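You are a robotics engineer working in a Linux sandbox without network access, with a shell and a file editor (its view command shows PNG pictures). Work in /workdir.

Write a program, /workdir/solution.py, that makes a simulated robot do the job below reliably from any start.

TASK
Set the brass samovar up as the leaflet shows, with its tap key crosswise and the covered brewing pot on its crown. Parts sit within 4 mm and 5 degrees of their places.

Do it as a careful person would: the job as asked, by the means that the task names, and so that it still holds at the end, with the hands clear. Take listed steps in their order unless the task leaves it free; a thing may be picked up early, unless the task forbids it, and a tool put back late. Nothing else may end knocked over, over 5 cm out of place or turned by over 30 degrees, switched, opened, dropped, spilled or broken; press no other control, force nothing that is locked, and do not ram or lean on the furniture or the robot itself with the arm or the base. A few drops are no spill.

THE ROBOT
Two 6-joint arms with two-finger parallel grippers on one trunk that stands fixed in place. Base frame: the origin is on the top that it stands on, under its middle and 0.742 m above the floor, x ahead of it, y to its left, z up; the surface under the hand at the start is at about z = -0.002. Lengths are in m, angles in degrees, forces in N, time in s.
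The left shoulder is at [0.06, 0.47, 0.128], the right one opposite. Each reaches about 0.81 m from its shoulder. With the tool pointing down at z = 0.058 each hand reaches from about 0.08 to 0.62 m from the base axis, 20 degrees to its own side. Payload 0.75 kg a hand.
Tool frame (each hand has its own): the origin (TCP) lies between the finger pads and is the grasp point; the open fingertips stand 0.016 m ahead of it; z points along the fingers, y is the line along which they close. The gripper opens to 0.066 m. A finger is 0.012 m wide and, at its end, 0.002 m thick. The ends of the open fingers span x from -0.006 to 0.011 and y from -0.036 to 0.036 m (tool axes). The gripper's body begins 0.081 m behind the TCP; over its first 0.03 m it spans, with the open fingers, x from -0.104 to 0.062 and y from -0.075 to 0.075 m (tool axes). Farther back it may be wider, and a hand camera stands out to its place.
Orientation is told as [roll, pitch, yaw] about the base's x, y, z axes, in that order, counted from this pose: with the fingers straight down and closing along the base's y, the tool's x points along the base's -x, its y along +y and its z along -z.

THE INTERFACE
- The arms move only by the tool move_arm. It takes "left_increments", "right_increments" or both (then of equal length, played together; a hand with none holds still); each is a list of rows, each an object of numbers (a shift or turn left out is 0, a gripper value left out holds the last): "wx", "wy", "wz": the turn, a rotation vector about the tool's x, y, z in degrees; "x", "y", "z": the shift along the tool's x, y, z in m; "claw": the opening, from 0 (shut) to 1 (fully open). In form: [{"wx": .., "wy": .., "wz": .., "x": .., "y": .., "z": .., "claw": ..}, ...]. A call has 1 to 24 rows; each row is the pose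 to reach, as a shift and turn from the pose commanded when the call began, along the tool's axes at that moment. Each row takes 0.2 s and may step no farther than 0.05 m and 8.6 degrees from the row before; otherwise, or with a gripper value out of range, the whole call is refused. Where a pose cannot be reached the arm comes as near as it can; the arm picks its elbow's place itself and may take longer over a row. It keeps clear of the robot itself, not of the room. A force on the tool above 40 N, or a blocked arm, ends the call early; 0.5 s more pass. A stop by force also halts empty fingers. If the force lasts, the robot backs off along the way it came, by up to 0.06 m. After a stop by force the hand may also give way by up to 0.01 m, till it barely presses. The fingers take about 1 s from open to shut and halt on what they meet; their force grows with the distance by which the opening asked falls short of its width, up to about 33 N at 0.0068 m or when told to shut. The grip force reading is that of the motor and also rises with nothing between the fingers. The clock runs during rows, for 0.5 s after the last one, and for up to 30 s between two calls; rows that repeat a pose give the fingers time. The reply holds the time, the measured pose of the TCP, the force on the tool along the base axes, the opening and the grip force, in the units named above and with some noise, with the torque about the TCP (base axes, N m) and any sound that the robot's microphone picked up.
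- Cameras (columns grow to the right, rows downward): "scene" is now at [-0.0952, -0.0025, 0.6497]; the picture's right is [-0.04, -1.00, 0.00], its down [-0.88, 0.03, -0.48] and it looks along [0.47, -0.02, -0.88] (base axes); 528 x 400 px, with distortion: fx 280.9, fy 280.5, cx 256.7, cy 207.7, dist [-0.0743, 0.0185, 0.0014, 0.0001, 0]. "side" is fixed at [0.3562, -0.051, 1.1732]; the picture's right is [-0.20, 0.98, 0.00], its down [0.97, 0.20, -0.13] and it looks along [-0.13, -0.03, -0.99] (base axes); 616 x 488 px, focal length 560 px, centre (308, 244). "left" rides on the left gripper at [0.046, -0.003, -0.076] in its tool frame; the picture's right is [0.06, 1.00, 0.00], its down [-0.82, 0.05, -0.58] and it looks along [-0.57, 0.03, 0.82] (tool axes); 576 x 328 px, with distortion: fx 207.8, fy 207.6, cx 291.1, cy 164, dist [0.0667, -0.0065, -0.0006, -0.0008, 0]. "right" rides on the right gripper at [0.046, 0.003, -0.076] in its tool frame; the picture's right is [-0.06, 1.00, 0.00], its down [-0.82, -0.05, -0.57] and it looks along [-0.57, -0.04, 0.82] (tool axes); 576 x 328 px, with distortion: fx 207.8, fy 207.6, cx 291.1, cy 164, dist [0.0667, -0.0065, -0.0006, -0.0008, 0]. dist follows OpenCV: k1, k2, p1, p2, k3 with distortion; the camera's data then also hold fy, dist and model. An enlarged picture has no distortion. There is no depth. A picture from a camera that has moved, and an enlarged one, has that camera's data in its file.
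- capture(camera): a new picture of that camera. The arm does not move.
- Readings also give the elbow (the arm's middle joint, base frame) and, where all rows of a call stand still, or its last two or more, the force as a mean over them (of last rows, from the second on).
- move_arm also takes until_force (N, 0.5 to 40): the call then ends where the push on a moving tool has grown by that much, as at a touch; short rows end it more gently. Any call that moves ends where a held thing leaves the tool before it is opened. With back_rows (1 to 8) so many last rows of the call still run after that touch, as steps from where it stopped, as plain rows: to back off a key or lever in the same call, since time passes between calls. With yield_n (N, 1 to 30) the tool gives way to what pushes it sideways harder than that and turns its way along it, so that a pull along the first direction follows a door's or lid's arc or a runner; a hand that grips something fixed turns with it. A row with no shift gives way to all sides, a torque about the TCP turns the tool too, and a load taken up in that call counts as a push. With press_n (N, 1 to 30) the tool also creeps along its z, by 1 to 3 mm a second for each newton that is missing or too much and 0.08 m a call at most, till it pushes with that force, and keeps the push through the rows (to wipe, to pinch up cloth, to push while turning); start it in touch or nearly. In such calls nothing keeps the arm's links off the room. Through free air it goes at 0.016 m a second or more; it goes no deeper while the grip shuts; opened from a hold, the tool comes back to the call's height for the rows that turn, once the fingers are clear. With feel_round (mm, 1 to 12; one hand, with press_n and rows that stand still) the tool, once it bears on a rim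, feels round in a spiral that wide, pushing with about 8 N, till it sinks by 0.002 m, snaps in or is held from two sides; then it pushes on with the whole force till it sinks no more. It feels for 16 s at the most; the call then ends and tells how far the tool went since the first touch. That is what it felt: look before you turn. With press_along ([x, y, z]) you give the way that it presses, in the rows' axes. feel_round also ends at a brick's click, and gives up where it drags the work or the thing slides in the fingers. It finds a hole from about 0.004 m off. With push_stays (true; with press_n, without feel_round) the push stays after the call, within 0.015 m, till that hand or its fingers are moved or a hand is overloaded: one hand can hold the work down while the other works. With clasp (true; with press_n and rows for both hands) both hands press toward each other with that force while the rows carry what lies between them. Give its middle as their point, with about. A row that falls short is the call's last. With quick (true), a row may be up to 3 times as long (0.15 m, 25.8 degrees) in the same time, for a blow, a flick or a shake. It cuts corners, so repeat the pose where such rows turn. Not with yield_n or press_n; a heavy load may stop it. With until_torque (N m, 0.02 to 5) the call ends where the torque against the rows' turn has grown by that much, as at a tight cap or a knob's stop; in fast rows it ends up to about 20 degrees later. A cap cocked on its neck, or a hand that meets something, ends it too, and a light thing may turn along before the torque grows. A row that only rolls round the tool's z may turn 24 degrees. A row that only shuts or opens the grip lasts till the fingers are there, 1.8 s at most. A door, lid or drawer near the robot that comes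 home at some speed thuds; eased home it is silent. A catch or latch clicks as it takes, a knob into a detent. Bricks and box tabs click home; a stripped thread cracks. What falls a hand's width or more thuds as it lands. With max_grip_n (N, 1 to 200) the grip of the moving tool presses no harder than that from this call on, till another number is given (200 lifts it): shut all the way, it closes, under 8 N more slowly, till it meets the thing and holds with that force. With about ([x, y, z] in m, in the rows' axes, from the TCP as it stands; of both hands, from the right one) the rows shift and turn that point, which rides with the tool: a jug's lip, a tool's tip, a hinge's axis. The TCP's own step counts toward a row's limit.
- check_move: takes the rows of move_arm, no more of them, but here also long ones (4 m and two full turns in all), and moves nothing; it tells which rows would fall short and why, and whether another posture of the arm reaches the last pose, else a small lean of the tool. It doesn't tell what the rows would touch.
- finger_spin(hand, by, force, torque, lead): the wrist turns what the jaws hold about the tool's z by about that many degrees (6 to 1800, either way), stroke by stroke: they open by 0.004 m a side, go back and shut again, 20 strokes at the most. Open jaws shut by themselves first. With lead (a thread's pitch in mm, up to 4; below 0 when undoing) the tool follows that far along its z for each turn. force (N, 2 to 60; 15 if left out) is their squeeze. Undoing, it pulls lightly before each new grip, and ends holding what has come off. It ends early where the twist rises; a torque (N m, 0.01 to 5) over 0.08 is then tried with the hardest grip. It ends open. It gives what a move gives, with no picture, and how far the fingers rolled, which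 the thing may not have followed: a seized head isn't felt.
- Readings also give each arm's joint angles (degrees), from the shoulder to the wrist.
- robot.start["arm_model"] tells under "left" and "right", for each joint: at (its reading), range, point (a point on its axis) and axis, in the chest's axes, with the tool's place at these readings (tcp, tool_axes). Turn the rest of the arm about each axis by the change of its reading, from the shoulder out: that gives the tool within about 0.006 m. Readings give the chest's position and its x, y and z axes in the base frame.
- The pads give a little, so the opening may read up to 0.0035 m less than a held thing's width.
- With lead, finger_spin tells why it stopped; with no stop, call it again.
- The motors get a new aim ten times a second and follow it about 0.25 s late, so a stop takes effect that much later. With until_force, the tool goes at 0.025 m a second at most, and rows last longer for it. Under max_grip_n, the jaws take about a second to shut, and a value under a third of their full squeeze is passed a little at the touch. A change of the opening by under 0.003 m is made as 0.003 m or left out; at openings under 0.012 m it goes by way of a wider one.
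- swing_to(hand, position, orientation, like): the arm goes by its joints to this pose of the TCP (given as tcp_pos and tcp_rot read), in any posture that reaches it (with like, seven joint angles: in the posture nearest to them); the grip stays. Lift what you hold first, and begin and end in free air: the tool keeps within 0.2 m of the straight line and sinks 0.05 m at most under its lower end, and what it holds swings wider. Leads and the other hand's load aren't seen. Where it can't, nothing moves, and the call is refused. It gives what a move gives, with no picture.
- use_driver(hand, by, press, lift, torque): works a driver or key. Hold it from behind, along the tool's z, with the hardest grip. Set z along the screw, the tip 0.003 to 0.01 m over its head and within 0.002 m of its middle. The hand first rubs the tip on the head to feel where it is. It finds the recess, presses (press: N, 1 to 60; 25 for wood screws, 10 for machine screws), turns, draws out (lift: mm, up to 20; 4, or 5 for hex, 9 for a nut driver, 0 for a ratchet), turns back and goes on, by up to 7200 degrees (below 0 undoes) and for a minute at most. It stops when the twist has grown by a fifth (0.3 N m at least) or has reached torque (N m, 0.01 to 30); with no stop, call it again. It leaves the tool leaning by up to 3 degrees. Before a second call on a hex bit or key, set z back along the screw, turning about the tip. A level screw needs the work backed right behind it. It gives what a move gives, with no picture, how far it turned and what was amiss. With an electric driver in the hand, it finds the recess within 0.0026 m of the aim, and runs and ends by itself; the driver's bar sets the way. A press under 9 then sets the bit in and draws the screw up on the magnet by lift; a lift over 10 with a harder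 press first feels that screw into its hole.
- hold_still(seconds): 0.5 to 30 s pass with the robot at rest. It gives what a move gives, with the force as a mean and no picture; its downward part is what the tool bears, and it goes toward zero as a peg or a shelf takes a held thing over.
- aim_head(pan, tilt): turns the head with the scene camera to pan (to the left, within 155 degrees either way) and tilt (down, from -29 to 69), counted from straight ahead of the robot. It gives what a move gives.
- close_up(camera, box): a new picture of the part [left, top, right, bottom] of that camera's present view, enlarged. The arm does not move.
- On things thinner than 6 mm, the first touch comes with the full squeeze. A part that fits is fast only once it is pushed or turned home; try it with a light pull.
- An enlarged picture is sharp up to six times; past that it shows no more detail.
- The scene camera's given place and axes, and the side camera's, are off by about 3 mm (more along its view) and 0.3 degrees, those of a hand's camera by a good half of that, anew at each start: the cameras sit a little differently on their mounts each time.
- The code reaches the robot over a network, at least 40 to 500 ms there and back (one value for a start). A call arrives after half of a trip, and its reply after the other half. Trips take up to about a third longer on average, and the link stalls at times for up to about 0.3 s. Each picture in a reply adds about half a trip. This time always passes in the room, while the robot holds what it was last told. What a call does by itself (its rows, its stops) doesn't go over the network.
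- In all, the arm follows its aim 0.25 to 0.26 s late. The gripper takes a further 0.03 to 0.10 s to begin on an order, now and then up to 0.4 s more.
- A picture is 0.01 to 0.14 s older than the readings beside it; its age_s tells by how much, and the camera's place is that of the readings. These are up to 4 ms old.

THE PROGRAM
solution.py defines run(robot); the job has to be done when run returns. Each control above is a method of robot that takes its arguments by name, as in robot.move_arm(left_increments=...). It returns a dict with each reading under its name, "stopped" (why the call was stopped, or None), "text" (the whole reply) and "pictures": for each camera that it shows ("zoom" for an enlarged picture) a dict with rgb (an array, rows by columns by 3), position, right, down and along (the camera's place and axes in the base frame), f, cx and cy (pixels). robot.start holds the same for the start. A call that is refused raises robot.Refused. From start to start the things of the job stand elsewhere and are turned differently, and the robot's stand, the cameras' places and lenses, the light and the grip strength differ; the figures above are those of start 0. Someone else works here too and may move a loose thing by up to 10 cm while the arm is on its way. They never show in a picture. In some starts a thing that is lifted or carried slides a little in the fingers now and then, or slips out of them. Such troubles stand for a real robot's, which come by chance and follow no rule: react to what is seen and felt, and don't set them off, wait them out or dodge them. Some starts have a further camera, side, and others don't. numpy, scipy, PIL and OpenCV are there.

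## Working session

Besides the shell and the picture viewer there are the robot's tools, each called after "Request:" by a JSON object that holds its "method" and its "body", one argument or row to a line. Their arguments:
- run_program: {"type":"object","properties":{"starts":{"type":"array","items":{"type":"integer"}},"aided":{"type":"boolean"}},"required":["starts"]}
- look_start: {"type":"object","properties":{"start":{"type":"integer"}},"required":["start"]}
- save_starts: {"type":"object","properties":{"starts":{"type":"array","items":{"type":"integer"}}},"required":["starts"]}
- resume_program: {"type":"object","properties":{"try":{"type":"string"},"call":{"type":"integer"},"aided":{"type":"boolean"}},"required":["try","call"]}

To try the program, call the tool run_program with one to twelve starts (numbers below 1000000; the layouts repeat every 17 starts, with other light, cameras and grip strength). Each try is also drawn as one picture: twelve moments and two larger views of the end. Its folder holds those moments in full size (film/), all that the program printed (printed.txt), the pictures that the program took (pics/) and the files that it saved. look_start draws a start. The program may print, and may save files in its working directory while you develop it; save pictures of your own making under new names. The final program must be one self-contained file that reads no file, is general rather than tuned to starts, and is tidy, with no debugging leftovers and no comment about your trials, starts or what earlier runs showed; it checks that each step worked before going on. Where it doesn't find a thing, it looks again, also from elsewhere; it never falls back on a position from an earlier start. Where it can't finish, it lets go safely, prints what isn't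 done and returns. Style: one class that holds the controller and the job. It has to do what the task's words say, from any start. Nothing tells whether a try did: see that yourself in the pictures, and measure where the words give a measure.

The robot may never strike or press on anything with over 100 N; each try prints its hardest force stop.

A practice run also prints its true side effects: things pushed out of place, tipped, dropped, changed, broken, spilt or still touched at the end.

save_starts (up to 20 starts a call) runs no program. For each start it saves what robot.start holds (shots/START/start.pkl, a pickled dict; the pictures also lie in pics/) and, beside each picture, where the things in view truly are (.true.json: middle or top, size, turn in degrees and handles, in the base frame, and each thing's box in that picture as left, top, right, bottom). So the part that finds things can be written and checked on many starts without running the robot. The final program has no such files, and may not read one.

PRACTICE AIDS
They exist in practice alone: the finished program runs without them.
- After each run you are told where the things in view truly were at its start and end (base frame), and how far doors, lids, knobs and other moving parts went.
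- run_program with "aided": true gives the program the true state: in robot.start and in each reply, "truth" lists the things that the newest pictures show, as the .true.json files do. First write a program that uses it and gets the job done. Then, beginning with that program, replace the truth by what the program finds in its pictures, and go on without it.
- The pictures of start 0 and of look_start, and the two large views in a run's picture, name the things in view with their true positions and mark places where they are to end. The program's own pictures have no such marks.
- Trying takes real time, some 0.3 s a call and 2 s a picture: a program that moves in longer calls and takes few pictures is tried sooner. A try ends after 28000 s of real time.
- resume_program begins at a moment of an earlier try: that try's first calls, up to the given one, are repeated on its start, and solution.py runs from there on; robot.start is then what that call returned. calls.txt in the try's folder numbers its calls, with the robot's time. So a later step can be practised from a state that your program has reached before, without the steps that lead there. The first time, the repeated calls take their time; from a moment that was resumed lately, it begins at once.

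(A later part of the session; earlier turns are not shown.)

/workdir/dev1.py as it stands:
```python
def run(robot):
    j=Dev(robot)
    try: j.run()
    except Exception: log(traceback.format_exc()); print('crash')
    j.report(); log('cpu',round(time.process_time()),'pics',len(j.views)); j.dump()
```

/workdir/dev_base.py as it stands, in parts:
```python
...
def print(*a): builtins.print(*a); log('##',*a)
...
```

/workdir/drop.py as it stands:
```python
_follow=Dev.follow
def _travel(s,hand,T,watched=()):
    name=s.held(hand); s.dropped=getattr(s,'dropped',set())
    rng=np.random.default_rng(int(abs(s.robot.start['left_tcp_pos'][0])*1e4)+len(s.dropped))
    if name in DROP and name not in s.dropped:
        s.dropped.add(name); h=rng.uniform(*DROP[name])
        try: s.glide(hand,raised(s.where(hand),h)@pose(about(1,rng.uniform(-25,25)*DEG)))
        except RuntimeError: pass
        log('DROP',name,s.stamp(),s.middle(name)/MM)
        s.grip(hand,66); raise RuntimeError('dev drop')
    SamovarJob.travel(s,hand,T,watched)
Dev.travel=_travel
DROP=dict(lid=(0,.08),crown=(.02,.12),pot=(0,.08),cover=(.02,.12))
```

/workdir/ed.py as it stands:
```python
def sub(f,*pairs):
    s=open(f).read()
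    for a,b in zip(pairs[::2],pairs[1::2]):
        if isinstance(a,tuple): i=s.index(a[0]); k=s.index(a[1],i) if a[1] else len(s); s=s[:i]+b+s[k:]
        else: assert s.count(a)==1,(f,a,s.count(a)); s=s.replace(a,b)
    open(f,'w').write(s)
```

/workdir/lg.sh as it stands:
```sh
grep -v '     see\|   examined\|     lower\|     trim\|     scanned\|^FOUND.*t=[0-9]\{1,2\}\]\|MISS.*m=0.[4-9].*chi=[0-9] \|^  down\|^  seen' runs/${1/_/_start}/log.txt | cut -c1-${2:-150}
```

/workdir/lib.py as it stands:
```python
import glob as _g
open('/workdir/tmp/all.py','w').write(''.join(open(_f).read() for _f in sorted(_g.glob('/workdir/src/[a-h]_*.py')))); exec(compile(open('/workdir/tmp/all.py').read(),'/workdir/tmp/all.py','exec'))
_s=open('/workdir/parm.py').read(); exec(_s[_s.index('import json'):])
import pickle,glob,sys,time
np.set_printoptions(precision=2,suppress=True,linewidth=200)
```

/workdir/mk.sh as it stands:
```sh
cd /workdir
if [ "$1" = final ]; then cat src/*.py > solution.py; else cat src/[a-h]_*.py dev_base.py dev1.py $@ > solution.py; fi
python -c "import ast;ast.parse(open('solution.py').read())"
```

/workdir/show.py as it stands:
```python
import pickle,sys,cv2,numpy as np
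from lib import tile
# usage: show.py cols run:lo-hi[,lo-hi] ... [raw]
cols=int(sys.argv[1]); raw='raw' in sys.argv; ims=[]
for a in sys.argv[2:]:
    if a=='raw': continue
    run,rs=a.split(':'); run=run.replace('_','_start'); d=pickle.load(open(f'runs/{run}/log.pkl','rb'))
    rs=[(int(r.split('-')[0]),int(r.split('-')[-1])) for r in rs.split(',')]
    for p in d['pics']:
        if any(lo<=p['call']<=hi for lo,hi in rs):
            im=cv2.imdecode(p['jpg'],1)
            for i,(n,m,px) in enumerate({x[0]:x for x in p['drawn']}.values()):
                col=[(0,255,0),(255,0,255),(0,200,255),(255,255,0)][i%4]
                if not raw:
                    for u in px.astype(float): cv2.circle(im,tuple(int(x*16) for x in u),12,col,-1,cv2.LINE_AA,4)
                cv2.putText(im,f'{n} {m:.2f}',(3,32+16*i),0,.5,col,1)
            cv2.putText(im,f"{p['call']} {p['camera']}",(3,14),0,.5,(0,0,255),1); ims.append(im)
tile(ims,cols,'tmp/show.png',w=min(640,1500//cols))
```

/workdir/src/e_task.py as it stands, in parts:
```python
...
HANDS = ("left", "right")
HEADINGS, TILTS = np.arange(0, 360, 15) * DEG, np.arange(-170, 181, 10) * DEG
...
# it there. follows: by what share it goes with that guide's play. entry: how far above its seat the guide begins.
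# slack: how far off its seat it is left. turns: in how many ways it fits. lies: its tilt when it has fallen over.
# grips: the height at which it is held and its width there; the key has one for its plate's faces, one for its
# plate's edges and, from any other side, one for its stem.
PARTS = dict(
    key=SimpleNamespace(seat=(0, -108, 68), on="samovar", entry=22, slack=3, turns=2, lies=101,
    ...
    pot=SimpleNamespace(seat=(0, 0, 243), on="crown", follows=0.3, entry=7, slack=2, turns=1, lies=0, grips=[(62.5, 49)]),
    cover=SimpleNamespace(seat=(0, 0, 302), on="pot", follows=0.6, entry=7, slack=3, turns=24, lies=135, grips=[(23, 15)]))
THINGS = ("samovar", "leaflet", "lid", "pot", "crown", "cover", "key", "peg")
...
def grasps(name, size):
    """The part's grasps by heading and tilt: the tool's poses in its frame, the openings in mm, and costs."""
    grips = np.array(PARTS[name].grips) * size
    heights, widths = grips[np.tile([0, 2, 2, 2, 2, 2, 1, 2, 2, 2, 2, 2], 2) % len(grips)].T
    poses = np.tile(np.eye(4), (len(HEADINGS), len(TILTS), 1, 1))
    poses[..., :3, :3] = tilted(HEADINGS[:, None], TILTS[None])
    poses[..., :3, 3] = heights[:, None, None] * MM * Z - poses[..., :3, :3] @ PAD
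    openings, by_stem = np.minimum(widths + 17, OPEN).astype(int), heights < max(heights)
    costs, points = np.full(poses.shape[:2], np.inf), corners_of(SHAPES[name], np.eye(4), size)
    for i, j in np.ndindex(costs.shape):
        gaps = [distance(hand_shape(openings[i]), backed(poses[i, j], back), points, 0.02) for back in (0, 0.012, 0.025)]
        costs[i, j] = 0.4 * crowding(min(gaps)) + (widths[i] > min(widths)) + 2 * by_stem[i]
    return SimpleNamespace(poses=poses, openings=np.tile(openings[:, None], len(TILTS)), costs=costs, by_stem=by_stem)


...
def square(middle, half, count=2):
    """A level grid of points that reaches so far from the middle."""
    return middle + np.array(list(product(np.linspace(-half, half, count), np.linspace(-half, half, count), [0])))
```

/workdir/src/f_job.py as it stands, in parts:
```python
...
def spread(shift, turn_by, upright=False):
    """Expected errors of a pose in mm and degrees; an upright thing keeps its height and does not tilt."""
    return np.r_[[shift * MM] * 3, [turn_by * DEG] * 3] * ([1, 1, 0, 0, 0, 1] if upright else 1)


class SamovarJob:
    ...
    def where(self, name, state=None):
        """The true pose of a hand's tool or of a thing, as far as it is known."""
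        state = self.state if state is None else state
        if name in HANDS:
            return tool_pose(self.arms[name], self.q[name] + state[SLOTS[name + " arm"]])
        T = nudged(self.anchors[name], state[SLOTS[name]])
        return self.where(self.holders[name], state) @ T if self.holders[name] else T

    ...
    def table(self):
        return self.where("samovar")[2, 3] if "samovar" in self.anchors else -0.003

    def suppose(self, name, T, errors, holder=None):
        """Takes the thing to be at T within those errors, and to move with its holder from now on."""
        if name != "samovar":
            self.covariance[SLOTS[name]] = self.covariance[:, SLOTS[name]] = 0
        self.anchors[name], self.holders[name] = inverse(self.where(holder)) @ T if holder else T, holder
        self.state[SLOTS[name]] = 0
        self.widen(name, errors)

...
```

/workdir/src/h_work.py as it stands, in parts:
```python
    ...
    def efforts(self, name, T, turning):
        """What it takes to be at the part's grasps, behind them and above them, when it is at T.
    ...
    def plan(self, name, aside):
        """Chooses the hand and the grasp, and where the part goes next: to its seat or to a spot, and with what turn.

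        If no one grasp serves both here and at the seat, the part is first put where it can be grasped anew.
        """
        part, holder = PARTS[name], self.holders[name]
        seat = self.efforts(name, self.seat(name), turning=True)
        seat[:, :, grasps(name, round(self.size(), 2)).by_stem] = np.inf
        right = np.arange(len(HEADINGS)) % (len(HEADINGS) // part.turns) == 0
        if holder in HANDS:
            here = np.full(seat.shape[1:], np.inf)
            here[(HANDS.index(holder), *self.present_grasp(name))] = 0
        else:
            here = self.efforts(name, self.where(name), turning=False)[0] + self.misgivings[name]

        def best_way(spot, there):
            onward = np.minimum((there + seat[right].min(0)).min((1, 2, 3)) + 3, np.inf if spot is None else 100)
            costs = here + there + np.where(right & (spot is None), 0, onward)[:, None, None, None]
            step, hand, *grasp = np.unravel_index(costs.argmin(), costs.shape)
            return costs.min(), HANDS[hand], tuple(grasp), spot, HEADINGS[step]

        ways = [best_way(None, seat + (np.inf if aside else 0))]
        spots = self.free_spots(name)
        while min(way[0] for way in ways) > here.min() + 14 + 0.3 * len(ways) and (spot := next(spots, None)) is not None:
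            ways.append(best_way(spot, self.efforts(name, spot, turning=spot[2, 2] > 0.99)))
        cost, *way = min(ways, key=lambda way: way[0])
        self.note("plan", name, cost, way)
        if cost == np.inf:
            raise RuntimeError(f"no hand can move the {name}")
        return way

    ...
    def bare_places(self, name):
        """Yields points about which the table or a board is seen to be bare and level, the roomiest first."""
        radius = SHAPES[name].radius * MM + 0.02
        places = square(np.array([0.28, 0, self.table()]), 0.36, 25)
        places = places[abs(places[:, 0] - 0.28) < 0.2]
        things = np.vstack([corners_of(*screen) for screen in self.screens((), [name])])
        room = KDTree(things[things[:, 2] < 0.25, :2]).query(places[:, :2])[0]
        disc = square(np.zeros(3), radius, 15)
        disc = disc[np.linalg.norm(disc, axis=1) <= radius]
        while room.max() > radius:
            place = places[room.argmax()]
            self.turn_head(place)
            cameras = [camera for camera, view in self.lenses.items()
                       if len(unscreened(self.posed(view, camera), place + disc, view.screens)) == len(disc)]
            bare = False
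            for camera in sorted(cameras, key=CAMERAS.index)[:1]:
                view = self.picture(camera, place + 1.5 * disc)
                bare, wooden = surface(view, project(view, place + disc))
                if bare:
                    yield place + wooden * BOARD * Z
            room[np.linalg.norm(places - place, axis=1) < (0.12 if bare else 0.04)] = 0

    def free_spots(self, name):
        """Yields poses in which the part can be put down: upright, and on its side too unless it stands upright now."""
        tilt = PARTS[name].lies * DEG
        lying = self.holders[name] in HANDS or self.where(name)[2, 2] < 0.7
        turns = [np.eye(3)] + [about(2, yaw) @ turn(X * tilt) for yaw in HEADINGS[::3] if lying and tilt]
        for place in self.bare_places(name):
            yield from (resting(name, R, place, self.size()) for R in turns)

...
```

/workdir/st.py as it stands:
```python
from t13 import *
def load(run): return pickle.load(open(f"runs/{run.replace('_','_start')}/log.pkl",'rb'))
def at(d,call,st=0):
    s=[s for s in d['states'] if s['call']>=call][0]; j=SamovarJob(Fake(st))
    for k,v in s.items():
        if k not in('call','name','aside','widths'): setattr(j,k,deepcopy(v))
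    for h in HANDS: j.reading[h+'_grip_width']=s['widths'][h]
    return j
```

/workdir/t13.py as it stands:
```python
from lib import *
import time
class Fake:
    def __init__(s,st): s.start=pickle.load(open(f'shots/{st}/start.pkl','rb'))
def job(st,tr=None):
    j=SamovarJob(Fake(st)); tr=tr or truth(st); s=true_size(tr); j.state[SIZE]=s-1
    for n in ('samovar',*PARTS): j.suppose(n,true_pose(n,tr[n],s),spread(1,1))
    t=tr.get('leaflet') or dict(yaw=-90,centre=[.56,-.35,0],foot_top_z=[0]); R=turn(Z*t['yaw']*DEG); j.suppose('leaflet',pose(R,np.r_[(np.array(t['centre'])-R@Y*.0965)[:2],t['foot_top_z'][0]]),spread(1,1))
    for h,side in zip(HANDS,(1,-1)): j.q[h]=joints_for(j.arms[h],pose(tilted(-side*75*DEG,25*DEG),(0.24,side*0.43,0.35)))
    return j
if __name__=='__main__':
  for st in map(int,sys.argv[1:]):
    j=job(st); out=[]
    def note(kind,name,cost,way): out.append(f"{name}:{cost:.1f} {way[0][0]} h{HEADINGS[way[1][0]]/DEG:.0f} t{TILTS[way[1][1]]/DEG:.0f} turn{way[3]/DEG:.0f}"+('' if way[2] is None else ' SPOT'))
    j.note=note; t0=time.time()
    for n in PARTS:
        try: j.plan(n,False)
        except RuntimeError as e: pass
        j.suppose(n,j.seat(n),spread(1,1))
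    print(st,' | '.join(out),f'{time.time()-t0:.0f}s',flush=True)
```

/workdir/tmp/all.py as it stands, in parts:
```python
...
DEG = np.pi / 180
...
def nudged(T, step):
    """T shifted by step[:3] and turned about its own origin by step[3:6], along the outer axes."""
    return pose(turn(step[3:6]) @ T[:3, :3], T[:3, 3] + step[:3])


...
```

View /workdir/runs/019_start3/film.png

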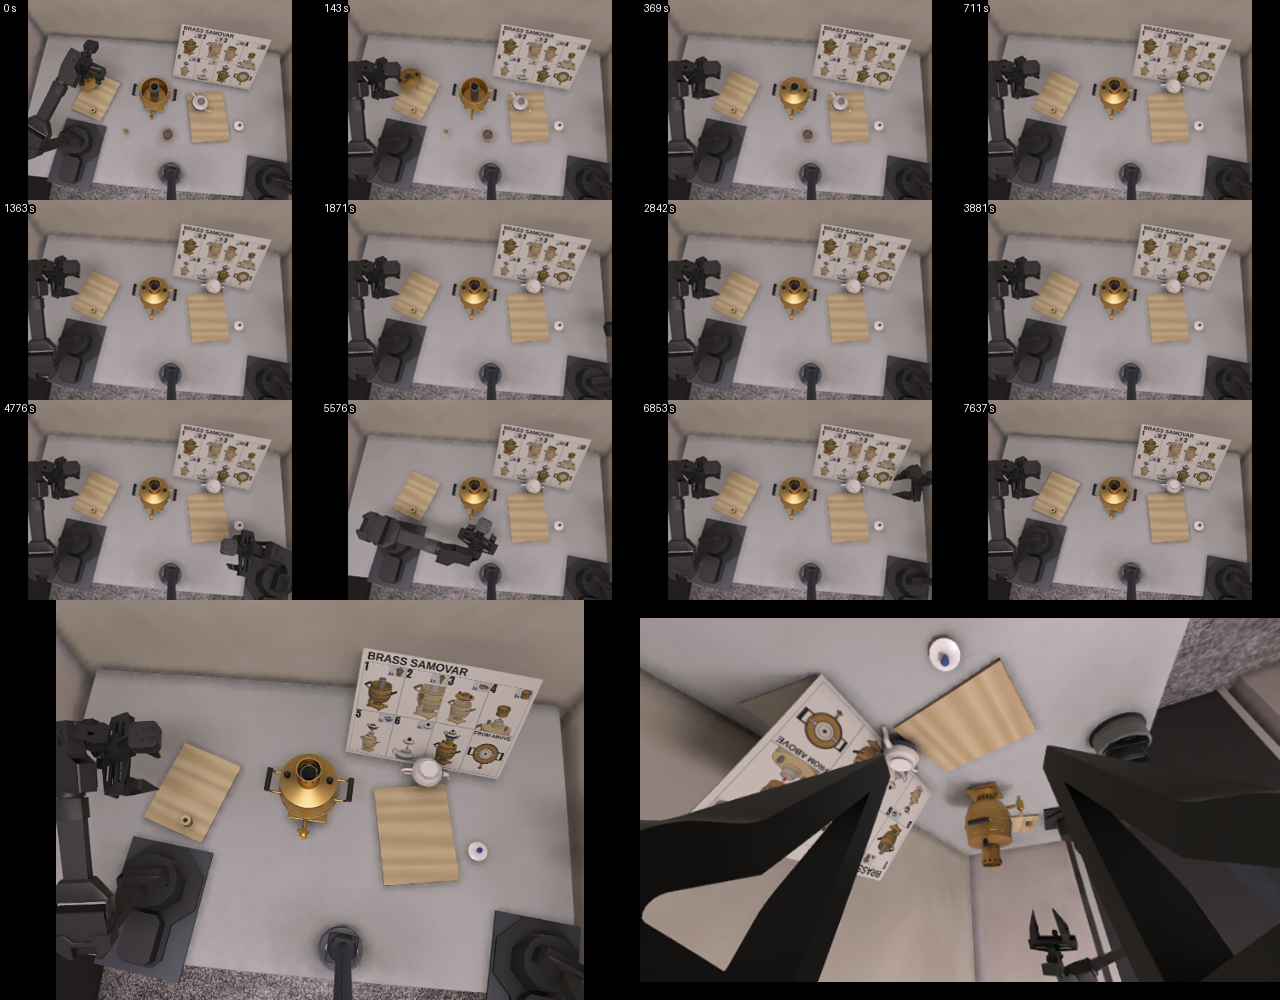

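```bash
cd /workdir && for r in 0 5 9; do echo == $r; sh lg.sh 019_$r 170 | grep -v 'entry\|released' | head -34; done; echo == 3;  sh lg.sh 019_3 170 | grep -v 'entry\|released' | head -24; grep -A30 'DROP pot' runs/019_start3/log.txt | grep -v ' see \(samo\|key\|lid\|crown\)' | cut -c1-170
```

```text
== 0
PLAN key [44 t=13] cost=6.8 left heading=0 tilt=-10 spot=None turn=0
  gripped key [55 t=168] width=4.3 force=32.6 off=[-0.8  0.3  0.3 -0.1  0.  -0.3]
PLAN lid [93 t=218] cost=4.9 left heading=330 tilt=-10 spot=None turn=180
  gripped lid [103 t=243] width=57.4 force=32.7 off=[ 0.1 -1.  -0.1 -0.3 -0.2 -0.4]
DROP lid [107 t=248] [368.5 285.7 124.9]
  SOUND [108 t=250] ['heard: thud']
## Setback: dev drop.
FOUND lid [122 t=262] at [368.6 286.8  25.4] yaw=109 tilt=0 size=1.055 err=[-0.4 -5.2 -1.6] yaw=-0 tilt=0/0
PLAN lid [126 t=262] cost=4.9 left heading=165 tilt=-30 spot=None turn=0
  gripped lid [139 t=298] width=55.5 force=32.6 off=[ 0.9  0.   0.8 -0.1 -0.2  0.3]
PLAN crown [183 t=346] cost=8.3 right heading=180 tilt=50 spot=None turn=0
  gripped crown [191 t=369] width=58.2 force=32.9 off=[-0.2 -0.1 -0.6 -0.   0.2  0.1]
DROP crown [195 t=375] [  69.2 -251.   156.1]
  SOUND [196 t=376] ['heard: thud']
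## Setback: dev drop.
FOUND crown [211 t=387] at [  93.7 -330.4   26.8] yaw=-0 tilt=180 size=1.055 err=[ 2.7 -4.4 -1.2] yaw=-0 tilt=180/180
PLAN crown [242 t=387] cost=inf left heading=0 tilt=-170 spot=None turn=0
## Setback: no hand can move the crown.
PLAN crown [283 t=387] cost=inf left heading=0 tilt=-170 spot=None turn=0
## Setback: no hand can move the crown.
PLAN crown [324 t=387] cost=inf left heading=0 tilt=-170 spot=None turn=0
## Setback: no hand can move the crown.
FOUND samovar [329 t=387] at [143.8  84.3 116. ] yaw=-93 tilt=0 size=1.055 err=[ 0.8 -4.7 -1. ] yaw=0 tilt=0/0
FOUND leaflet [338 t=387] at [ 481.5 -343.   124.5] yaw=-97 tilt=0 size=1.055 err=[ 2.5 -4.  -5.5] yaw=-0 tilt=0/0
FOUND pot [343 t=387] at [ 248.5 -336.8   39. ] yaw=136 tilt=0 size=1.055 err=[ 2.5 -4.8 -2. ] yaw=-0 tilt=0/0
FOUND crown [346 t=387] at [  93.7 -330.5   26.7] yaw=0 tilt=180 size=1.055 err=[ 2.7 -4.5 -1.3] yaw=0 tilt=180/180
FOUND cover [351 t=387] at [ 338.2 -162.6   11.7] yaw=-87 tilt=0 size=1.055 err=[ 1.2 -3.6 -2.3] yaw=28 tilt=0/0
FOUND peg [355 t=387] at [199.3 319.    5.6] yaw=-0 tilt=0 size=1.055 
PLAN crown [384 t=387] cost=inf left heading=0 tilt=-170 spot=None turn=0
## Setback: no hand can move the crown.
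PLAN crown [425 t=387] cost=inf left heading=0 tilt=-170 spot=None turn=0
## Setback: no hand can move the crown.
PLAN crown [466 t=387] cost=inf left heading=0 tilt=-170 spot=None turn=0
## Setback: no hand can move the crown.
== 5
PLAN key [54 t=10] cost=5.2 left heading=270 tilt=20 spot=None turn=180
  gripped key [64 t=198] width=27.0 force=32.9 off=[ 1.5  0.6 -0.4 -0.2 -0.2 -0. ]
    MISS samovar left   [66 t=200] m=0.13 n=223 chi=0 d=[ 0.7 -0.3  0.8  0.3 -0.6  0.2 -0.4] err=[52.9 38.7  3.4] yaw=1 tilt=0/0
    MISS samovar side   [67 t=200] m=0.24 n=87 chi=567 d=[-1.1 -9.   9.6  0.   0.  -0.5  0. ] err=[52.9 38.7  3.4] yaw=1 tilt=0/0
    MISS samovar scene  [69 t=207] m=0.07 n=626 chi=0 d=[ 0.2  0.1  0.2  0.1 -0.1  0.1  0.1] err=[49.  48.8  3.3] yaw=-5 tilt=0/0
    MISS samovar right  [70 t=207] m=0.09 n=773 chi=0 d=[-0.4  0.2  0.   0.   0.   0.2 -0.1] err=[49.  48.8  3.3] yaw=-5 tilt=0/0
    MISS samovar side   [71 t=207] m=0.12 n=484 chi=0 d=[-0.3 -0.4 -0.2 -0.1  0.1 -0.2 -0. ] err=[49.  48.8  3.3] yaw=-5 tilt=0/0
    MISS samovar left   [72 t=207] m=0.19 n=399 chi=72 d=[-4.7 -7.2 -9.  -0.1 -0.3  0.7 -0.4] err=[49.  48.8  3.3] yaw=-5 tilt=0/0
## Setback: the samovar is no longer where it was.
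FOUND samovar [78 t=215] at [313.2 -52.5 103.7] yaw=-82 tilt=0 size=0.927 err=[2.2 1.5 2.7] yaw=-0 tilt=0/0
    MISS peg     side   [84 t=215] m=0.32 n=133 chi=51 d=[-10.3  -8.1  -6.7  14.4  -9.1 -18.   12.3] 
    MISS peg     left   [86 t=215] m=0.00 n=0 chi=0 d=[0. 0. 0. 0. 0. 0. 0.] 
FOUND peg [110 t=263] at [287.9 298.8   6.1] yaw=1 tilt=0 size=0.927 
PLAN key [110 t=263] cost=12.9 left heading=270 tilt=20 spot=None turn=150
MOVED [116 t=288] key left 0.7542705535888672 0.7504501938819885 [-3.2  4.5 -7.   5.4  4.  -0.4]
PLAN key [155 t=339] cost=5.9 right heading=90 tilt=-20 spot=None turn=180
  gripped key [165 t=371] width=26.7 force=33.2 off=[-0.1 -1.3 -0.6 -0.1 -0.1  0.1]
PLAN lid [206 t=426] cost=6.2 left heading=180 tilt=-40 spot=None turn=0
  gripped lid [218 t=455] width=50.3 force=33.2 off=[-0.8 -0.5  0.2 -0.1  0.1 -0.1]
DROP lid [222 t=461] [148.6 274.  129.8]
## Setback: dev drop.
FOUND lid [237 t=473] at [140.2 281.   15. ] yaw=147 tilt=0 size=0.928 err=[3.2 2.  1. ] yaw=-0 tilt=0/0
PLAN lid [241 t=473] cost=6.2 left heading=180 tilt=-40 spot=None turn=0
  gripped lid [248 t=504] width=50.3 force=33.3 off=[-0.8  0.7 -0.2 -0.   0.4 -0. ]
PLAN crown [296 t=573] cost=4.9 right heading=345 tilt=40 spot=None turn=150
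  gripped crown [307 t=605] width=50.0 force=33.1 off=[ 0.3 -0.5 -1.  -0.3  0.1  0.2]
DROP crown [311 t=612] [ 187.7 -173.5  163.5]
  SOUND [312 t=613] ['heard: thud']
## Setback: dev drop.
FOUND crown [329 t=628] at [ 188.2 -178.4   24. ] yaw=-28 tilt=84 size=0.929 err=[5.2 1.6 1. ] yaw=-9 tilt=84/83
PLAN crown [331 t=628] cost=4.5 right heading=90 tilt=-70 spot=None turn=300
  gripped crown [343 t=670] width=48.3 force=33.0 off=[ 0.6 -1.7 -2.2 -0.5  0.3 -0.3]
PLAN pot [391 t=734] cost=4.0 right heading=345 tilt=-30 spot=None turn=0
  gripped pot [398 t=758] width=45.0 force=32.8 off=[-0.9 -0.   0.9  0.1 -0.3  0. ]
== 9
TURNED [14 t=14] samovar -180.0 218.79690742492676
PLAN key [42 t=14] cost=5.2 left heading=90 tilt=20 spot=None turn=0
  gripped key [53 t=179] width=27.2 force=25.3 off=[-1.2  0.2 -0.6  0.2  0.4 -0. ]
PLAN lid [96 t=242] cost=4.7 left heading=330 tilt=-10 spot=None turn=180
  gripped lid [103 t=266] width=50.7 force=24.8 off=[-0.4 -1.2 -0.7  0.1  0.1 -0.1]
DROP lid [107 t=272] [355.4 360.6  88.7]
## Setback: dev drop.
FOUND lid [121 t=284] at [351.3 359.2  19.7] yaw=50 tilt=0 size=0.933 err=[ 3.3 -0.8 -2.3] yaw=0 tilt=0/0
PLAN lid [125 t=284] cost=4.7 left heading=330 tilt=-10 spot=None turn=180
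  gripped lid [132 t=319] width=50.7 force=25.0 off=[-1.6  0.5 -0.3  0.4  0.  -0.3]
PLAN crown [182 t=387] cost=4.7 right heading=0 tilt=-40 spot=None turn=45
  gripped crown [190 t=416] width=50.8 force=24.8 off=[-1.  -1.  -1.  -0.2  0.8  0.1]
DROP crown [194 t=423] [ 194.2 -381.1  134.9]
  SOUND [195 t=425] ['heard: thud']
## Setback: dev drop.
FOUND crown [209 t=436] at [ 208.8 -420.    21.2] yaw=7 tilt=17 size=0.933 err=[-5.2 -0.  -0.8] yaw=-82 tilt=17/16
PLAN crown [211 t=436] cost=5.0 right heading=45 tilt=-40 spot=None turn=255
  gripped crown [219 t=468] width=50.4 force=25.0 off=[-0.3 -1.6  0.7  0.  -0.2 -0.3]
PLAN pot [265 t=536] cost=3.9 right heading=315 tilt=-30 spot=None turn=0
  gripped pot [276 t=566] width=45.4 force=24.4 off=[-1.8 -0.5  2.3  0.   0.1  0.3]
DROP pot [280 t=572] [ 154.6 -240.2   95.6]
## Setback: dev drop.
TURNED [299 t=585] pot 122.99999999999999 210.58310317993164
FOUND pot [299 t=585] at [ 123.1 -231.1   31.6] yaw=20 tilt=22 size=0.934 err=[-3.9  0.9 -0.4] yaw=-0 tilt=22/21
PLAN pot [301 t=585] cost=3.6 right heading=315 tilt=-30 spot=None turn=0
  gripped pot [313 t=632] width=45.4 force=25.0 off=[-1.7  0.8  1.7  0.1  0.4  0.3]
PLAN cover [357 t=692] cost=8.7 right heading=210 tilt=-40 spot=None turn=90
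  gripped cover [367 t=724] width=12.7 force=25.6 off=[ 0.9  2.   2.   0.5 -0.3  0.3]
DROP cover [371 t=730] [ 367.  -196.9   92.2]
  SOUND [372 t=732] ['heard: thud']
## Setback: dev drop.
FOUND cover [389 t=746] at [ 371.9 -170.7    9.5] yaw=43 tilt=0 size=0.933 err=[-3.1 -1.7 -0.5] yaw=-89 tilt=0/0
PLAN cover [390 t=746] cost=8.5 right heading=150 tilt=-30 spot=None turn=165
  gripped cover [401 t=791] width=12.7 force=25.5 off=[2.2 3.  1.3 0.3 0.1 0.1]
== 3
PLAN key [43 t=8] cost=5.2 left heading=0 tilt=10 spot=None turn=0
  gripped key [54 t=173] width=3.7 force=32.9 off=[ 0.7  0.6 -0.6 -0.1 -0.2  0.2]
PLAN lid [94 t=231] cost=4.3 left heading=165 tilt=-10 spot=None turn=0
  gripped lid [104 t=256] width=50.8 force=32.3 off=[-0.8 -0.1 -0.6  0.1 -0.1  0.1]
DROP lid [108 t=262] [399.5 520.4 121.2]
  SOUND [109 t=263] ['heard: thud']
## Setback: dev drop.
FOUND lid [120 t=272] at [406.7 527.2  18. ] yaw=117 tilt=7 size=0.966 err=[-3.3  0.2  1. ] yaw=-0 tilt=7/7
PLAN lid [124 t=272] cost=4.3 left heading=165 tilt=-10 spot=None turn=0
  gripped lid [134 t=305] width=50.8 force=32.4 off=[-0.6  0.1 -0.5 -0.  -0.  -0.2]
PLAN crown [179 t=362] cost=5.2 left heading=255 tilt=-10 spot=None turn=270
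  gripped crown [190 t=397] width=52.6 force=33.4 off=[ 0.9  0.5 -1.2  0.  -0.1  0.2]
DROP crown [194 t=404] [180.1  50.9 151.2]
  SOUND [195 t=406] ['heard: thud']
## Setback: dev drop.
FOUND crown [212 t=419] at [168.9  25.1  14.3] yaw=2 tilt=0 size=0.967 err=[-2.1  2.1  2.3] yaw=35 tilt=0/0
PLAN crown [214 t=419] cost=5.1 left heading=315 tilt=-10 spot=None turn=210
  gripped crown [226 t=465] width=52.6 force=32.5 off=[-1.5 -0.1 -0.8  0.3 -0.1  0.3]
PLAN pot [269 t=523] cost=4.5 left heading=285 tilt=-40 spot=None turn=0
  gripped pot [280 t=556] width=47.0 force=32.8 off=[ 0.6 -0.7  0.8 -0.3 -0.1 -0.1]
DROP pot [284 t=563] [379.3 -82.3 131.3]
  SOUND [285 t=564] ['heard: thud']
## Setback: dev drop.
## Setback: the pot is nowhere to be seen.
DROP pot [284 t=563] [379.3 -82.3 131.3]
  SOUND [285 t=564] ['heard: thud']
## Setback: dev drop.
     see leaflet scene  [298 t=579] m=0.95 n=382 chi=1 d=[ 0.6  0.1 -0.  -0.1 -0.3  0.  -0.2] 
   examined pot scene [300 t=579] [ 480.  -135.1   -2.3] 0.00 0.00 0.00 0.00
   examined pot scene [301 t=579] [ 287.6 -281.4   -2.3] 0.00 0.00 0.00 0.00
   examined pot scene [302 t=579] [ 452.9 -232.    -2.3] 0.00 0.00 0.00 0.00
   examined pot side [304 t=579] [ 482.8 -136.1   -2.3] 0.00 0.00 0.00 0.00
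   examined pot side [305 t=579] [ 314.7 -273.8   -2.3] 0.00 0.00 0.00 0.00
   examined pot side [306 t=579] [411.6 -14.   -2.3] 0.00 0.00 0.00 0.00
   examined pot left [308 t=579] [ 289.3 -241.1   -2.3] 0.00 0.00 0.00 0.00
   examined pot left [309 t=579] [ 212.3 -222.3   -2.3] 0.00 0.00 0.00 0.00
   examined pot left [310 t=579] [204.8  53.2  -2.3] 0.00 0.00 0.00 0.00
   examined pot right [312 t=579] [440.6 -88.1  -2.3] 0.00 0.00 0.00 0.00
   examined pot right [313 t=579] [430.3 -34.   -2.3] 0.00 0.00 0.00 0.00
   examined pot right [314 t=579] [251.9  30.   -2.3] 0.00 0.00 0.00 0.00
   examined pot scene [321 t=579] [ 480.5 -135.8   -2.3] 0.00 0.00 0.00 0.00
   examined pot scene [322 t=579] [ 289.  -278.8   -2.3] 0.00 0.00 0.00 0.00
   examined pot scene [323 t=579] [182.3 -79.8  -2.3] 0.00 0.00 0.00 0.00
   examined pot side [330 t=579] [ 481.5 -136.3   -2.3] 0.00 0.00 0.00 0.00
   examined pot side [331 t=579] [242.6 450.5  -2.3] 0.00 0.00 0.00 0.00
   examined pot side [332 t=579] [ 314.9 -274.9   -2.3] 0.00 0.00 0.00 0.00
   examined pot left [339 t=579] [ 204.1 -490.2   -2.3] 0.00 0.00 0.00 0.00
```

```bash
cd /workdir && sh lg.sh 019_5 170 | grep -A8 'DROP pot' | head -24; sh lg.sh 019_5 170 | grep -A5 'DROP cover'; cat > t30.py <<'EOF'
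from st import *
for run,call,name in (('019_0',242,'crown'),('019_5',520,'cover')):
    j=at(load(run),call); here=j.efforts(name,j.where(name),False)[0]
    print(run,j.where(name)[:3,3],j.where(name)[:3,2],[(HANDS[h][0],round(HEADINGS[a]/DEG),round(TILTS[b]/DEG),round(here[h,a,b])) for h,a,b in np.argwhere(np.isfinite(here))][:60])
    print([round(t/DEG) for t,c in zip(TILTS,grasps(name,1.0).costs[0]) if c<np.inf])
EOF
OMP_NUM_THREADS=1 python t30.py
```

```text
DROP pot [402 t=764] [ 428.9 -371.5  143.5]
  SOUND [403 t=765] ['heard: thud']
## Setback: dev drop.
FOUND pot [422 t=774] at [ 415.5 -410.5   28.9] yaw=72 tilt=0 size=0.929 err=[4.5 2.5 1.9] yaw=-0 tilt=0/0
PLAN pot [424 t=774] cost=3.8 right heading=345 tilt=-30 spot=None turn=0
  gripped pot [435 t=831] width=45.0 force=32.4 off=[-1.4 -1.6  0.6 -0.5  0.1  0. ]
  entry pot [457 t=868] [ 0.1 -0.4 11.9  0.1 -0.2  0.1] size=0.929
  released pot [466 t=880] [-0.3 -2.   0.2 -0.1  0.  -0.2] size=0.929
PLAN cover [485 t=894] cost=7.6 right heading=225 tilt=70 spot=None turn=210
DROP cover [497 t=930] [ 270.4 -412.   106.4]
## Setback: dev drop.
FOUND cover [519 t=948] at [ 295.4 -485.8   11.3] yaw=-179 tilt=137 size=0.929 err=[4.4 3.2 2.3] yaw=44 tilt=137/137
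PLAN cover [520 t=948] cost=inf left heading=0 tilt=-170 spot=None turn=0
## Setback: no hand can move the cover.
PLAN cover [532 t=948] cost=inf left heading=0 tilt=-170 spot=None turn=0
019_0 [ 0.09 -0.33  0.05] [-0.  0. -1.] [('r', 0, -150, 5), ('r', 0, -140, 5), ('r', 30, 140, 4), ('r', 30, 150, 5), ('r', 45, 140, 3), ('r', 45, 150, 4), ('r', 45, 160, 4), ('r', 60, 140, 2), ('r', 60, 150, 3), ('r', 60, 160, 4), ('r', 75, 140, 2), ('r', 75, 150, 3), ('r', 75, 160, 3), ('r', 90, 140, 3), ('r', 90, 150, 2), ('r', 90, 160, 3), ('r', 90, 170, 4), ('r', 105, 140, 3), ('r', 105, 150, 3), ('r', 105, 160, 3), ('r', 105, 170, 4), ('r', 120, 150, 3), ('r', 120, 160, 3), ('r', 135, 140, 3), ('r', 135, 150, 3), ('r', 135, 160, 4), ('r', 150, 150, 3), ('r', 150, 160, 4), ('r', 165, 160, 5), ('r', 195, -130, 5), ('r', 195, -120, 6), ('r', 210, -150, 5), ('r', 210, -140, 5), ('r', 210, -130, 5), ('r', 210, -120, 6), ('r', 225, -160, 5), ('r', 225, -150, 4), ('r', 225, -140, 4), ('r', 225, -130, 5), ('r', 225, -120, 6), ('r', 240, -160, 4), ('r', 240, -150, 4), ('r', 240, -140, 5), ('r', 240, -130, 6), ('r', 240, -120, 7), ('r', 255, -160, 6), ('r', 255, -150, 6), ('r', 315, -160, 6), ('r', 315, -150, 7), ('r', 330, -160, 5), ('r', 330, -150, 6), ('r', 345, -150, 4)]
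[-170, -160, -150, -140, -130, -120, -110, -100, -90, -80, -70, -60, -50, -40, -30, -20, -10, 0, 10, 20, 30, 40, 50, 60, 70, 80, 90, 100, 110, 120, 130, 140, 150, 160, 170, 180]
019_5 [ 0.3  -0.5   0.02] [-0.04  0.68 -0.73] []
[-80, -70, -60, -50, -40, -30, -20, -10, 0, 10, 20, 60, 70, 80]
```

```bash
cd /workdir && python show.py 6 019_0:214-237
```

```text
(no output)
```

View /workdir/tmp/show.png

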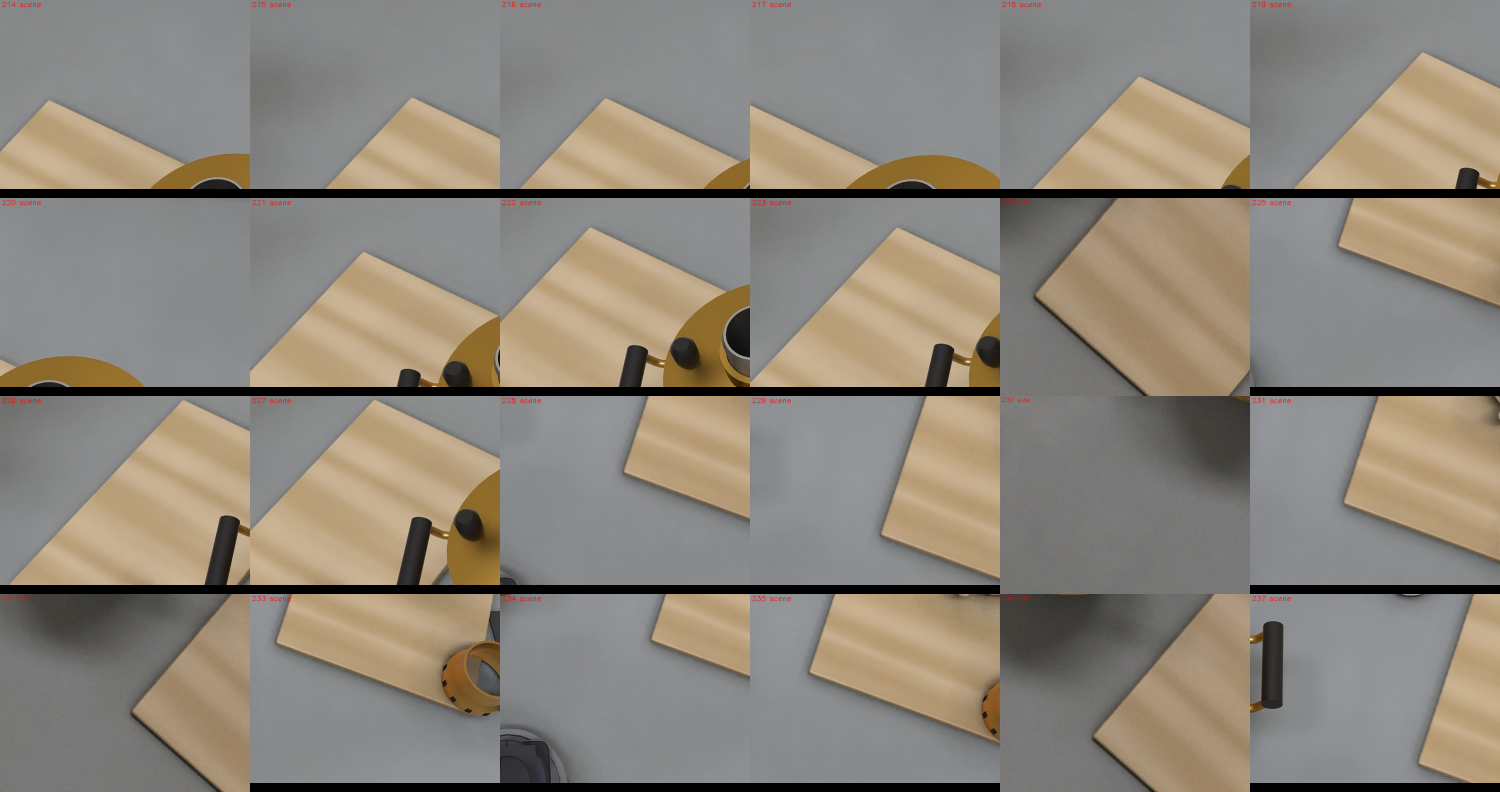

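```bash
cd /workdir && cat > e1.py <<'EOF'
from ed import sub
sub('src/h_work.py',
'''        disc = square(np.zeros(3), radius, 15)
        disc = disc[np.linalg.norm(disc, axis=1) <= radius]
''','''        disc = square(np.zeros(3), radius, 15)
        disc = 0.65 * disc[np.linalg.norm(disc, axis=1) <= radius]
''',
'''upright, and on its side too unless it stands upright now.''','''upright, and tilted too unless it stands upright now.''',
'.by_stem]','.low]')
sub('src/e_task.py',
'''lies: its tilt when it has fallen over.
# grips: the height at which it is held and its width there; the key has one for its plate's faces, one for its
# plate's edges and, from any other side, one for its stem.
''','''lies: a tilt in which it may be laid down.
# grips: the height at which it is held and its width there. The key has one for its plate's faces, one for its
# plate's edges and one for its stem; the cover has one for its knob and one for its rim.
''',
'turns=24, lies=135, grips=[(23, 15)]))','turns=24, lies=55,\n                          grips=[(23, 15), (8.5, 51)]))',
'openings, by_stem =','openings, low =','2 * by_stem[i]','2 * low[i]','by_stem=by_stem','low=low')
EOF
python e1.py; cat > t30.py <<'EOF'
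from st import *
for run,call,name in (('019_0',242,'crown'),('019_5',520,'cover')):
  for shift in ((0,0,0),(0,.15,0),(.05,.25,0)) if name=='cover' else ((0,0,0),):
   for yaw in (0,90,180,270) if name=='cover' else (0,):
    j=at(load(run),call); j.suppose(name,nudged(j.where(name),np.r_[shift,0,0,yaw*DEG]),spread(1,1)); here=j.efforts(name,j.where(name),False)[0]
    print(run,j.where(name)[:3,3],j.where(name)[:3,2],j.where(name)[:3,0],[(HANDS[h][0],round(HEADINGS[a]/DEG),round(TILTS[b]/DEG),round(here[h,a,b])) for h,a,b in np.argwhere(np.isfinite(here))][:8])
    j.bare_places=lambda n:iter([np.array([.3,y,j.table()]) for y in(-.28,.3)]+[np.array([.12,-.15,j.table()])])
    j.note=lambda k,n,c,w:print('   ',round(c,1),w[0],HEADINGS[w[1][0]]/DEG,TILTS[w[1][1]]/DEG,None if w[2] is None else (w[2][:3,3],w[2][:3,2]))
    try: j.plan(name,False)
    except RuntimeError: pass
EOF
OMP_NUM_THREADS=1 python t30.py
```

```text
019_0 [ 0.09 -0.33  0.05] [-0.  0. -1.] [ 1.  0. -0.] [('r', 0, -150, 5), ('r', 0, -140, 5), ('r', 30, 140, 4), ('r', 30, 150, 5), ('r', 45, 140, 3), ('r', 45, 150, 4), ('r', 45, 160, 4), ('r', 60, 140, 2)]
    inf left 0.0 -170.0 None
019_5 [ 0.3  -0.5   0.02] [-0.04  0.68 -0.73] [-1.   -0.01  0.05] [('r', 90, -160, 5), ('r', 90, -150, 5), ('r', 90, -140, 5), ('r', 90, -130, 5), ('r', 90, -120, 5), ('r', 90, -110, 5), ('r', 90, -100, 5), ('r', 90, -90, 5)]
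    19.9 right 90.0 -90.0 (array([ 0.29, -0.27,  0.01]), array([ 0.58, -0.58,  0.57]))
019_5 [ 0.3  -0.5   0.02] [-0.68 -0.04 -0.73] [ 0.01 -1.    0.05] [('r', 90, -170, 4), ('r', 90, -160, 4), ('r', 90, -150, 4), ('r', 90, -140, 5), ('r', 90, -130, 6)]
    inf left 0.0 -170.0 None
019_5 [ 0.3  -0.5   0.02] [ 0.04 -0.68 -0.73] [1.   0.01 0.05] [('r', 90, -170, 5), ('r', 90, -160, 6), ('r', 90, -150, 6), ('r', 90, -140, 5), ('r', 90, -130, 5), ('r', 90, -120, 5), ('r', 90, -110, 5), ('r', 270, -170, 5)]
    inf left 0.0 -170.0 None
019_5 [ 0.3  -0.5   0.02] [ 0.68  0.04 -0.73] [-0.01  1.    0.05] [('r', 90, -150, 9), ('r', 90, -140, 8), ('r', 270, 100, 5), ('r', 270, 110, 4), ('r', 270, 120, 4), ('r', 270, 130, 4), ('r', 270, 140, 5), ('r', 270, 150, 7)]
    19.8 right 270.0 100.0 (array([ 0.29, -0.27,  0.01]), array([ 0.58, -0.58,  0.57]))
019_5 [ 0.3  -0.35  0.02] [-0.04  0.68 -0.73] [-1.   -0.01  0.05] [('r', 90, -170, 5), ('r', 90, -160, 5), ('r', 90, -150, 5), ('r', 90, -140, 4), ('r', 90, -130, 5), ('r', 90, -120, 5), ('r', 90, -110, 4), ('r', 90, -100, 5)]
    inf left 0.0 -170.0 None
019_5 [ 0.3  -0.35  0.02] [-0.68 -0.04 -0.73] [ 0.01 -1.    0.05] [('r', 90, -170, 4), ('r', 90, -160, 4), ('r', 90, -150, 4), ('r', 90, -140, 4), ('r', 90, -130, 5), ('r', 90, -120, 6), ('r', 270, 120, 7), ('r', 270, 130, 5)]
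    inf left 0.0 -170.0 None
019_5 [ 0.3  -0.35  0.02] [ 0.04 -0.68 -0.73] [1.   0.01 0.05] [('r', 90, -170, 5), ('r', 90, -160, 5), ('r', 90, -150, 5), ('r', 90, -140, 5), ('r', 90, -130, 5), ('r', 90, -120, 5), ('r', 90, -110, 6), ('r', 90, -100, 6)]
    20.7 right 90.0 -90.0 (array([ 0.31, -0.28,  0.01]), array([-0.82,  0.  ,  0.57]))
019_5 [ 0.3  -0.35  0.02] [ 0.68  0.04 -0.73] [-0.01  1.    0.05] [('r', 90, -150, 6), ('r', 90, -140, 5), ('r', 90, -130, 6), ('r', 90, -120, 8), ('r', 270, 100, 5), ('r', 270, 110, 4), ('r', 270, 120, 4), ('r', 270, 130, 4)]
    19.8 right 270.0 100.0 (array([ 0.29, -0.27,  0.01]), array([ 0.58, -0.58,  0.57]))
019_5 [ 0.35 -0.25  0.02] [-0.04  0.68 -0.73] [-1.   -0.01  0.05] [('r', 90, -170, 4), ('r', 90, -160, 4), ('r', 90, -150, 4), ('r', 90, -140, 5), ('r', 90, -130, 5), ('r', 270, -170, 5), ('r', 270, 160, 4), ('r', 270, 170, 4)]
    inf left 0.0 -170.0 None
019_5 [ 0.35 -0.25  0.02] [-0.68 -0.04 -0.73] [ 0.01 -1.    0.05] [('r', 90, -170, 5), ('r', 90, -160, 5), ('r', 90, -150, 5), ('r', 90, -140, 6), ('r', 90, -130, 6), ('r', 90, -120, 6), ('r', 90, -110, 5), ('r', 90, -100, 5)]
    20.3 right 270.0 100.0 (array([ 0.29, -0.27,  0.01]), array([ 0.58, -0.58,  0.57]))
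019_5 [ 0.35 -0.25  0.02] [ 0.04 -0.68 -0.73] [1.   0.01 0.05] [('r', 90, -120, 5), ('r', 90, -110, 4), ('r', 90, -100, 4), ('r', 90, -90, 5), ('r', 90, -80, 7), ('r', 270, 100, 5), ('r', 270, 110, 4), ('r', 270, 120, 4)]
    19.8 right 270.0 100.0 (array([ 0.29, -0.27,  0.01]), array([ 0.58, -0.58,  0.57]))
019_5 [ 0.35 -0.25  0.02] [ 0.68  0.04 -0.73] [-0.01  1.    0.05] [('r', 90, -170, 5), ('r', 90, -160, 5), ('r', 90, -150, 5), ('r', 90, -140, 5), ('r', 90, -130, 5), ('r', 90, -120, 5), ('r', 90, -110, 6), ('r', 90, -100, 7)]
    20.4 right 270.0 110.0 (array([ 0.29, -0.27,  0.01]), array([ 0.58, -0.58,  0.57]))
```

```bash
cd /workdir && cat > e1.py <<'EOF'
from ed import sub
sub('src/h_work.py',
'turning=spot[2, 2] > 0.99)))','turning=spot[2, 2] > 0.99 or part.turns > 2)))')
EOF
python e1.py; OMP_NUM_THREADS=1 python t30.py | grep -v '^019'; sed -i 's/^DROP=.*/DROP=dict(crown=(.05,.09),cover=(.03,.07))/' drop.py; sh mk.sh
```

```text
    16.4 right 59.99999999999999 140.0 (array([ 0.3 , -0.26,  0.02]), array([ 0.  , -0.99,  0.1 ]))
    19.8 right 90.0 -90.0 (array([ 0.29, -0.27,  0.01]), array([ 0.58, -0.58,  0.57]))
    inf left 0.0 -170.0 None
    inf left 0.0 -170.0 None
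    19.7 right 270.0 100.0 (array([ 0.29, -0.27,  0.01]), array([ 0.58, -0.58,  0.57]))
    inf left 0.0 -170.0 None
    inf left 0.0 -170.0 None
    20.8 right 90.0 -90.0 (array([ 0.31, -0.29,  0.01]), array([-0.58,  0.58,  0.57]))
    19.7 right 270.0 100.0 (array([ 0.29, -0.27,  0.01]), array([ 0.58, -0.58,  0.57]))
    inf left 0.0 -170.0 None
    20.2 right 270.0 100.0 (array([ 0.29, -0.27,  0.01]), array([ 0.58, -0.58,  0.57]))
    19.7 right 270.0 100.0 (array([ 0.29, -0.27,  0.01]), array([ 0.58, -0.58,  0.57]))
    20.4 right 270.0 110.0 (array([ 0.29, -0.27,  0.01]), array([ 0.58, -0.58,  0.57]))
```

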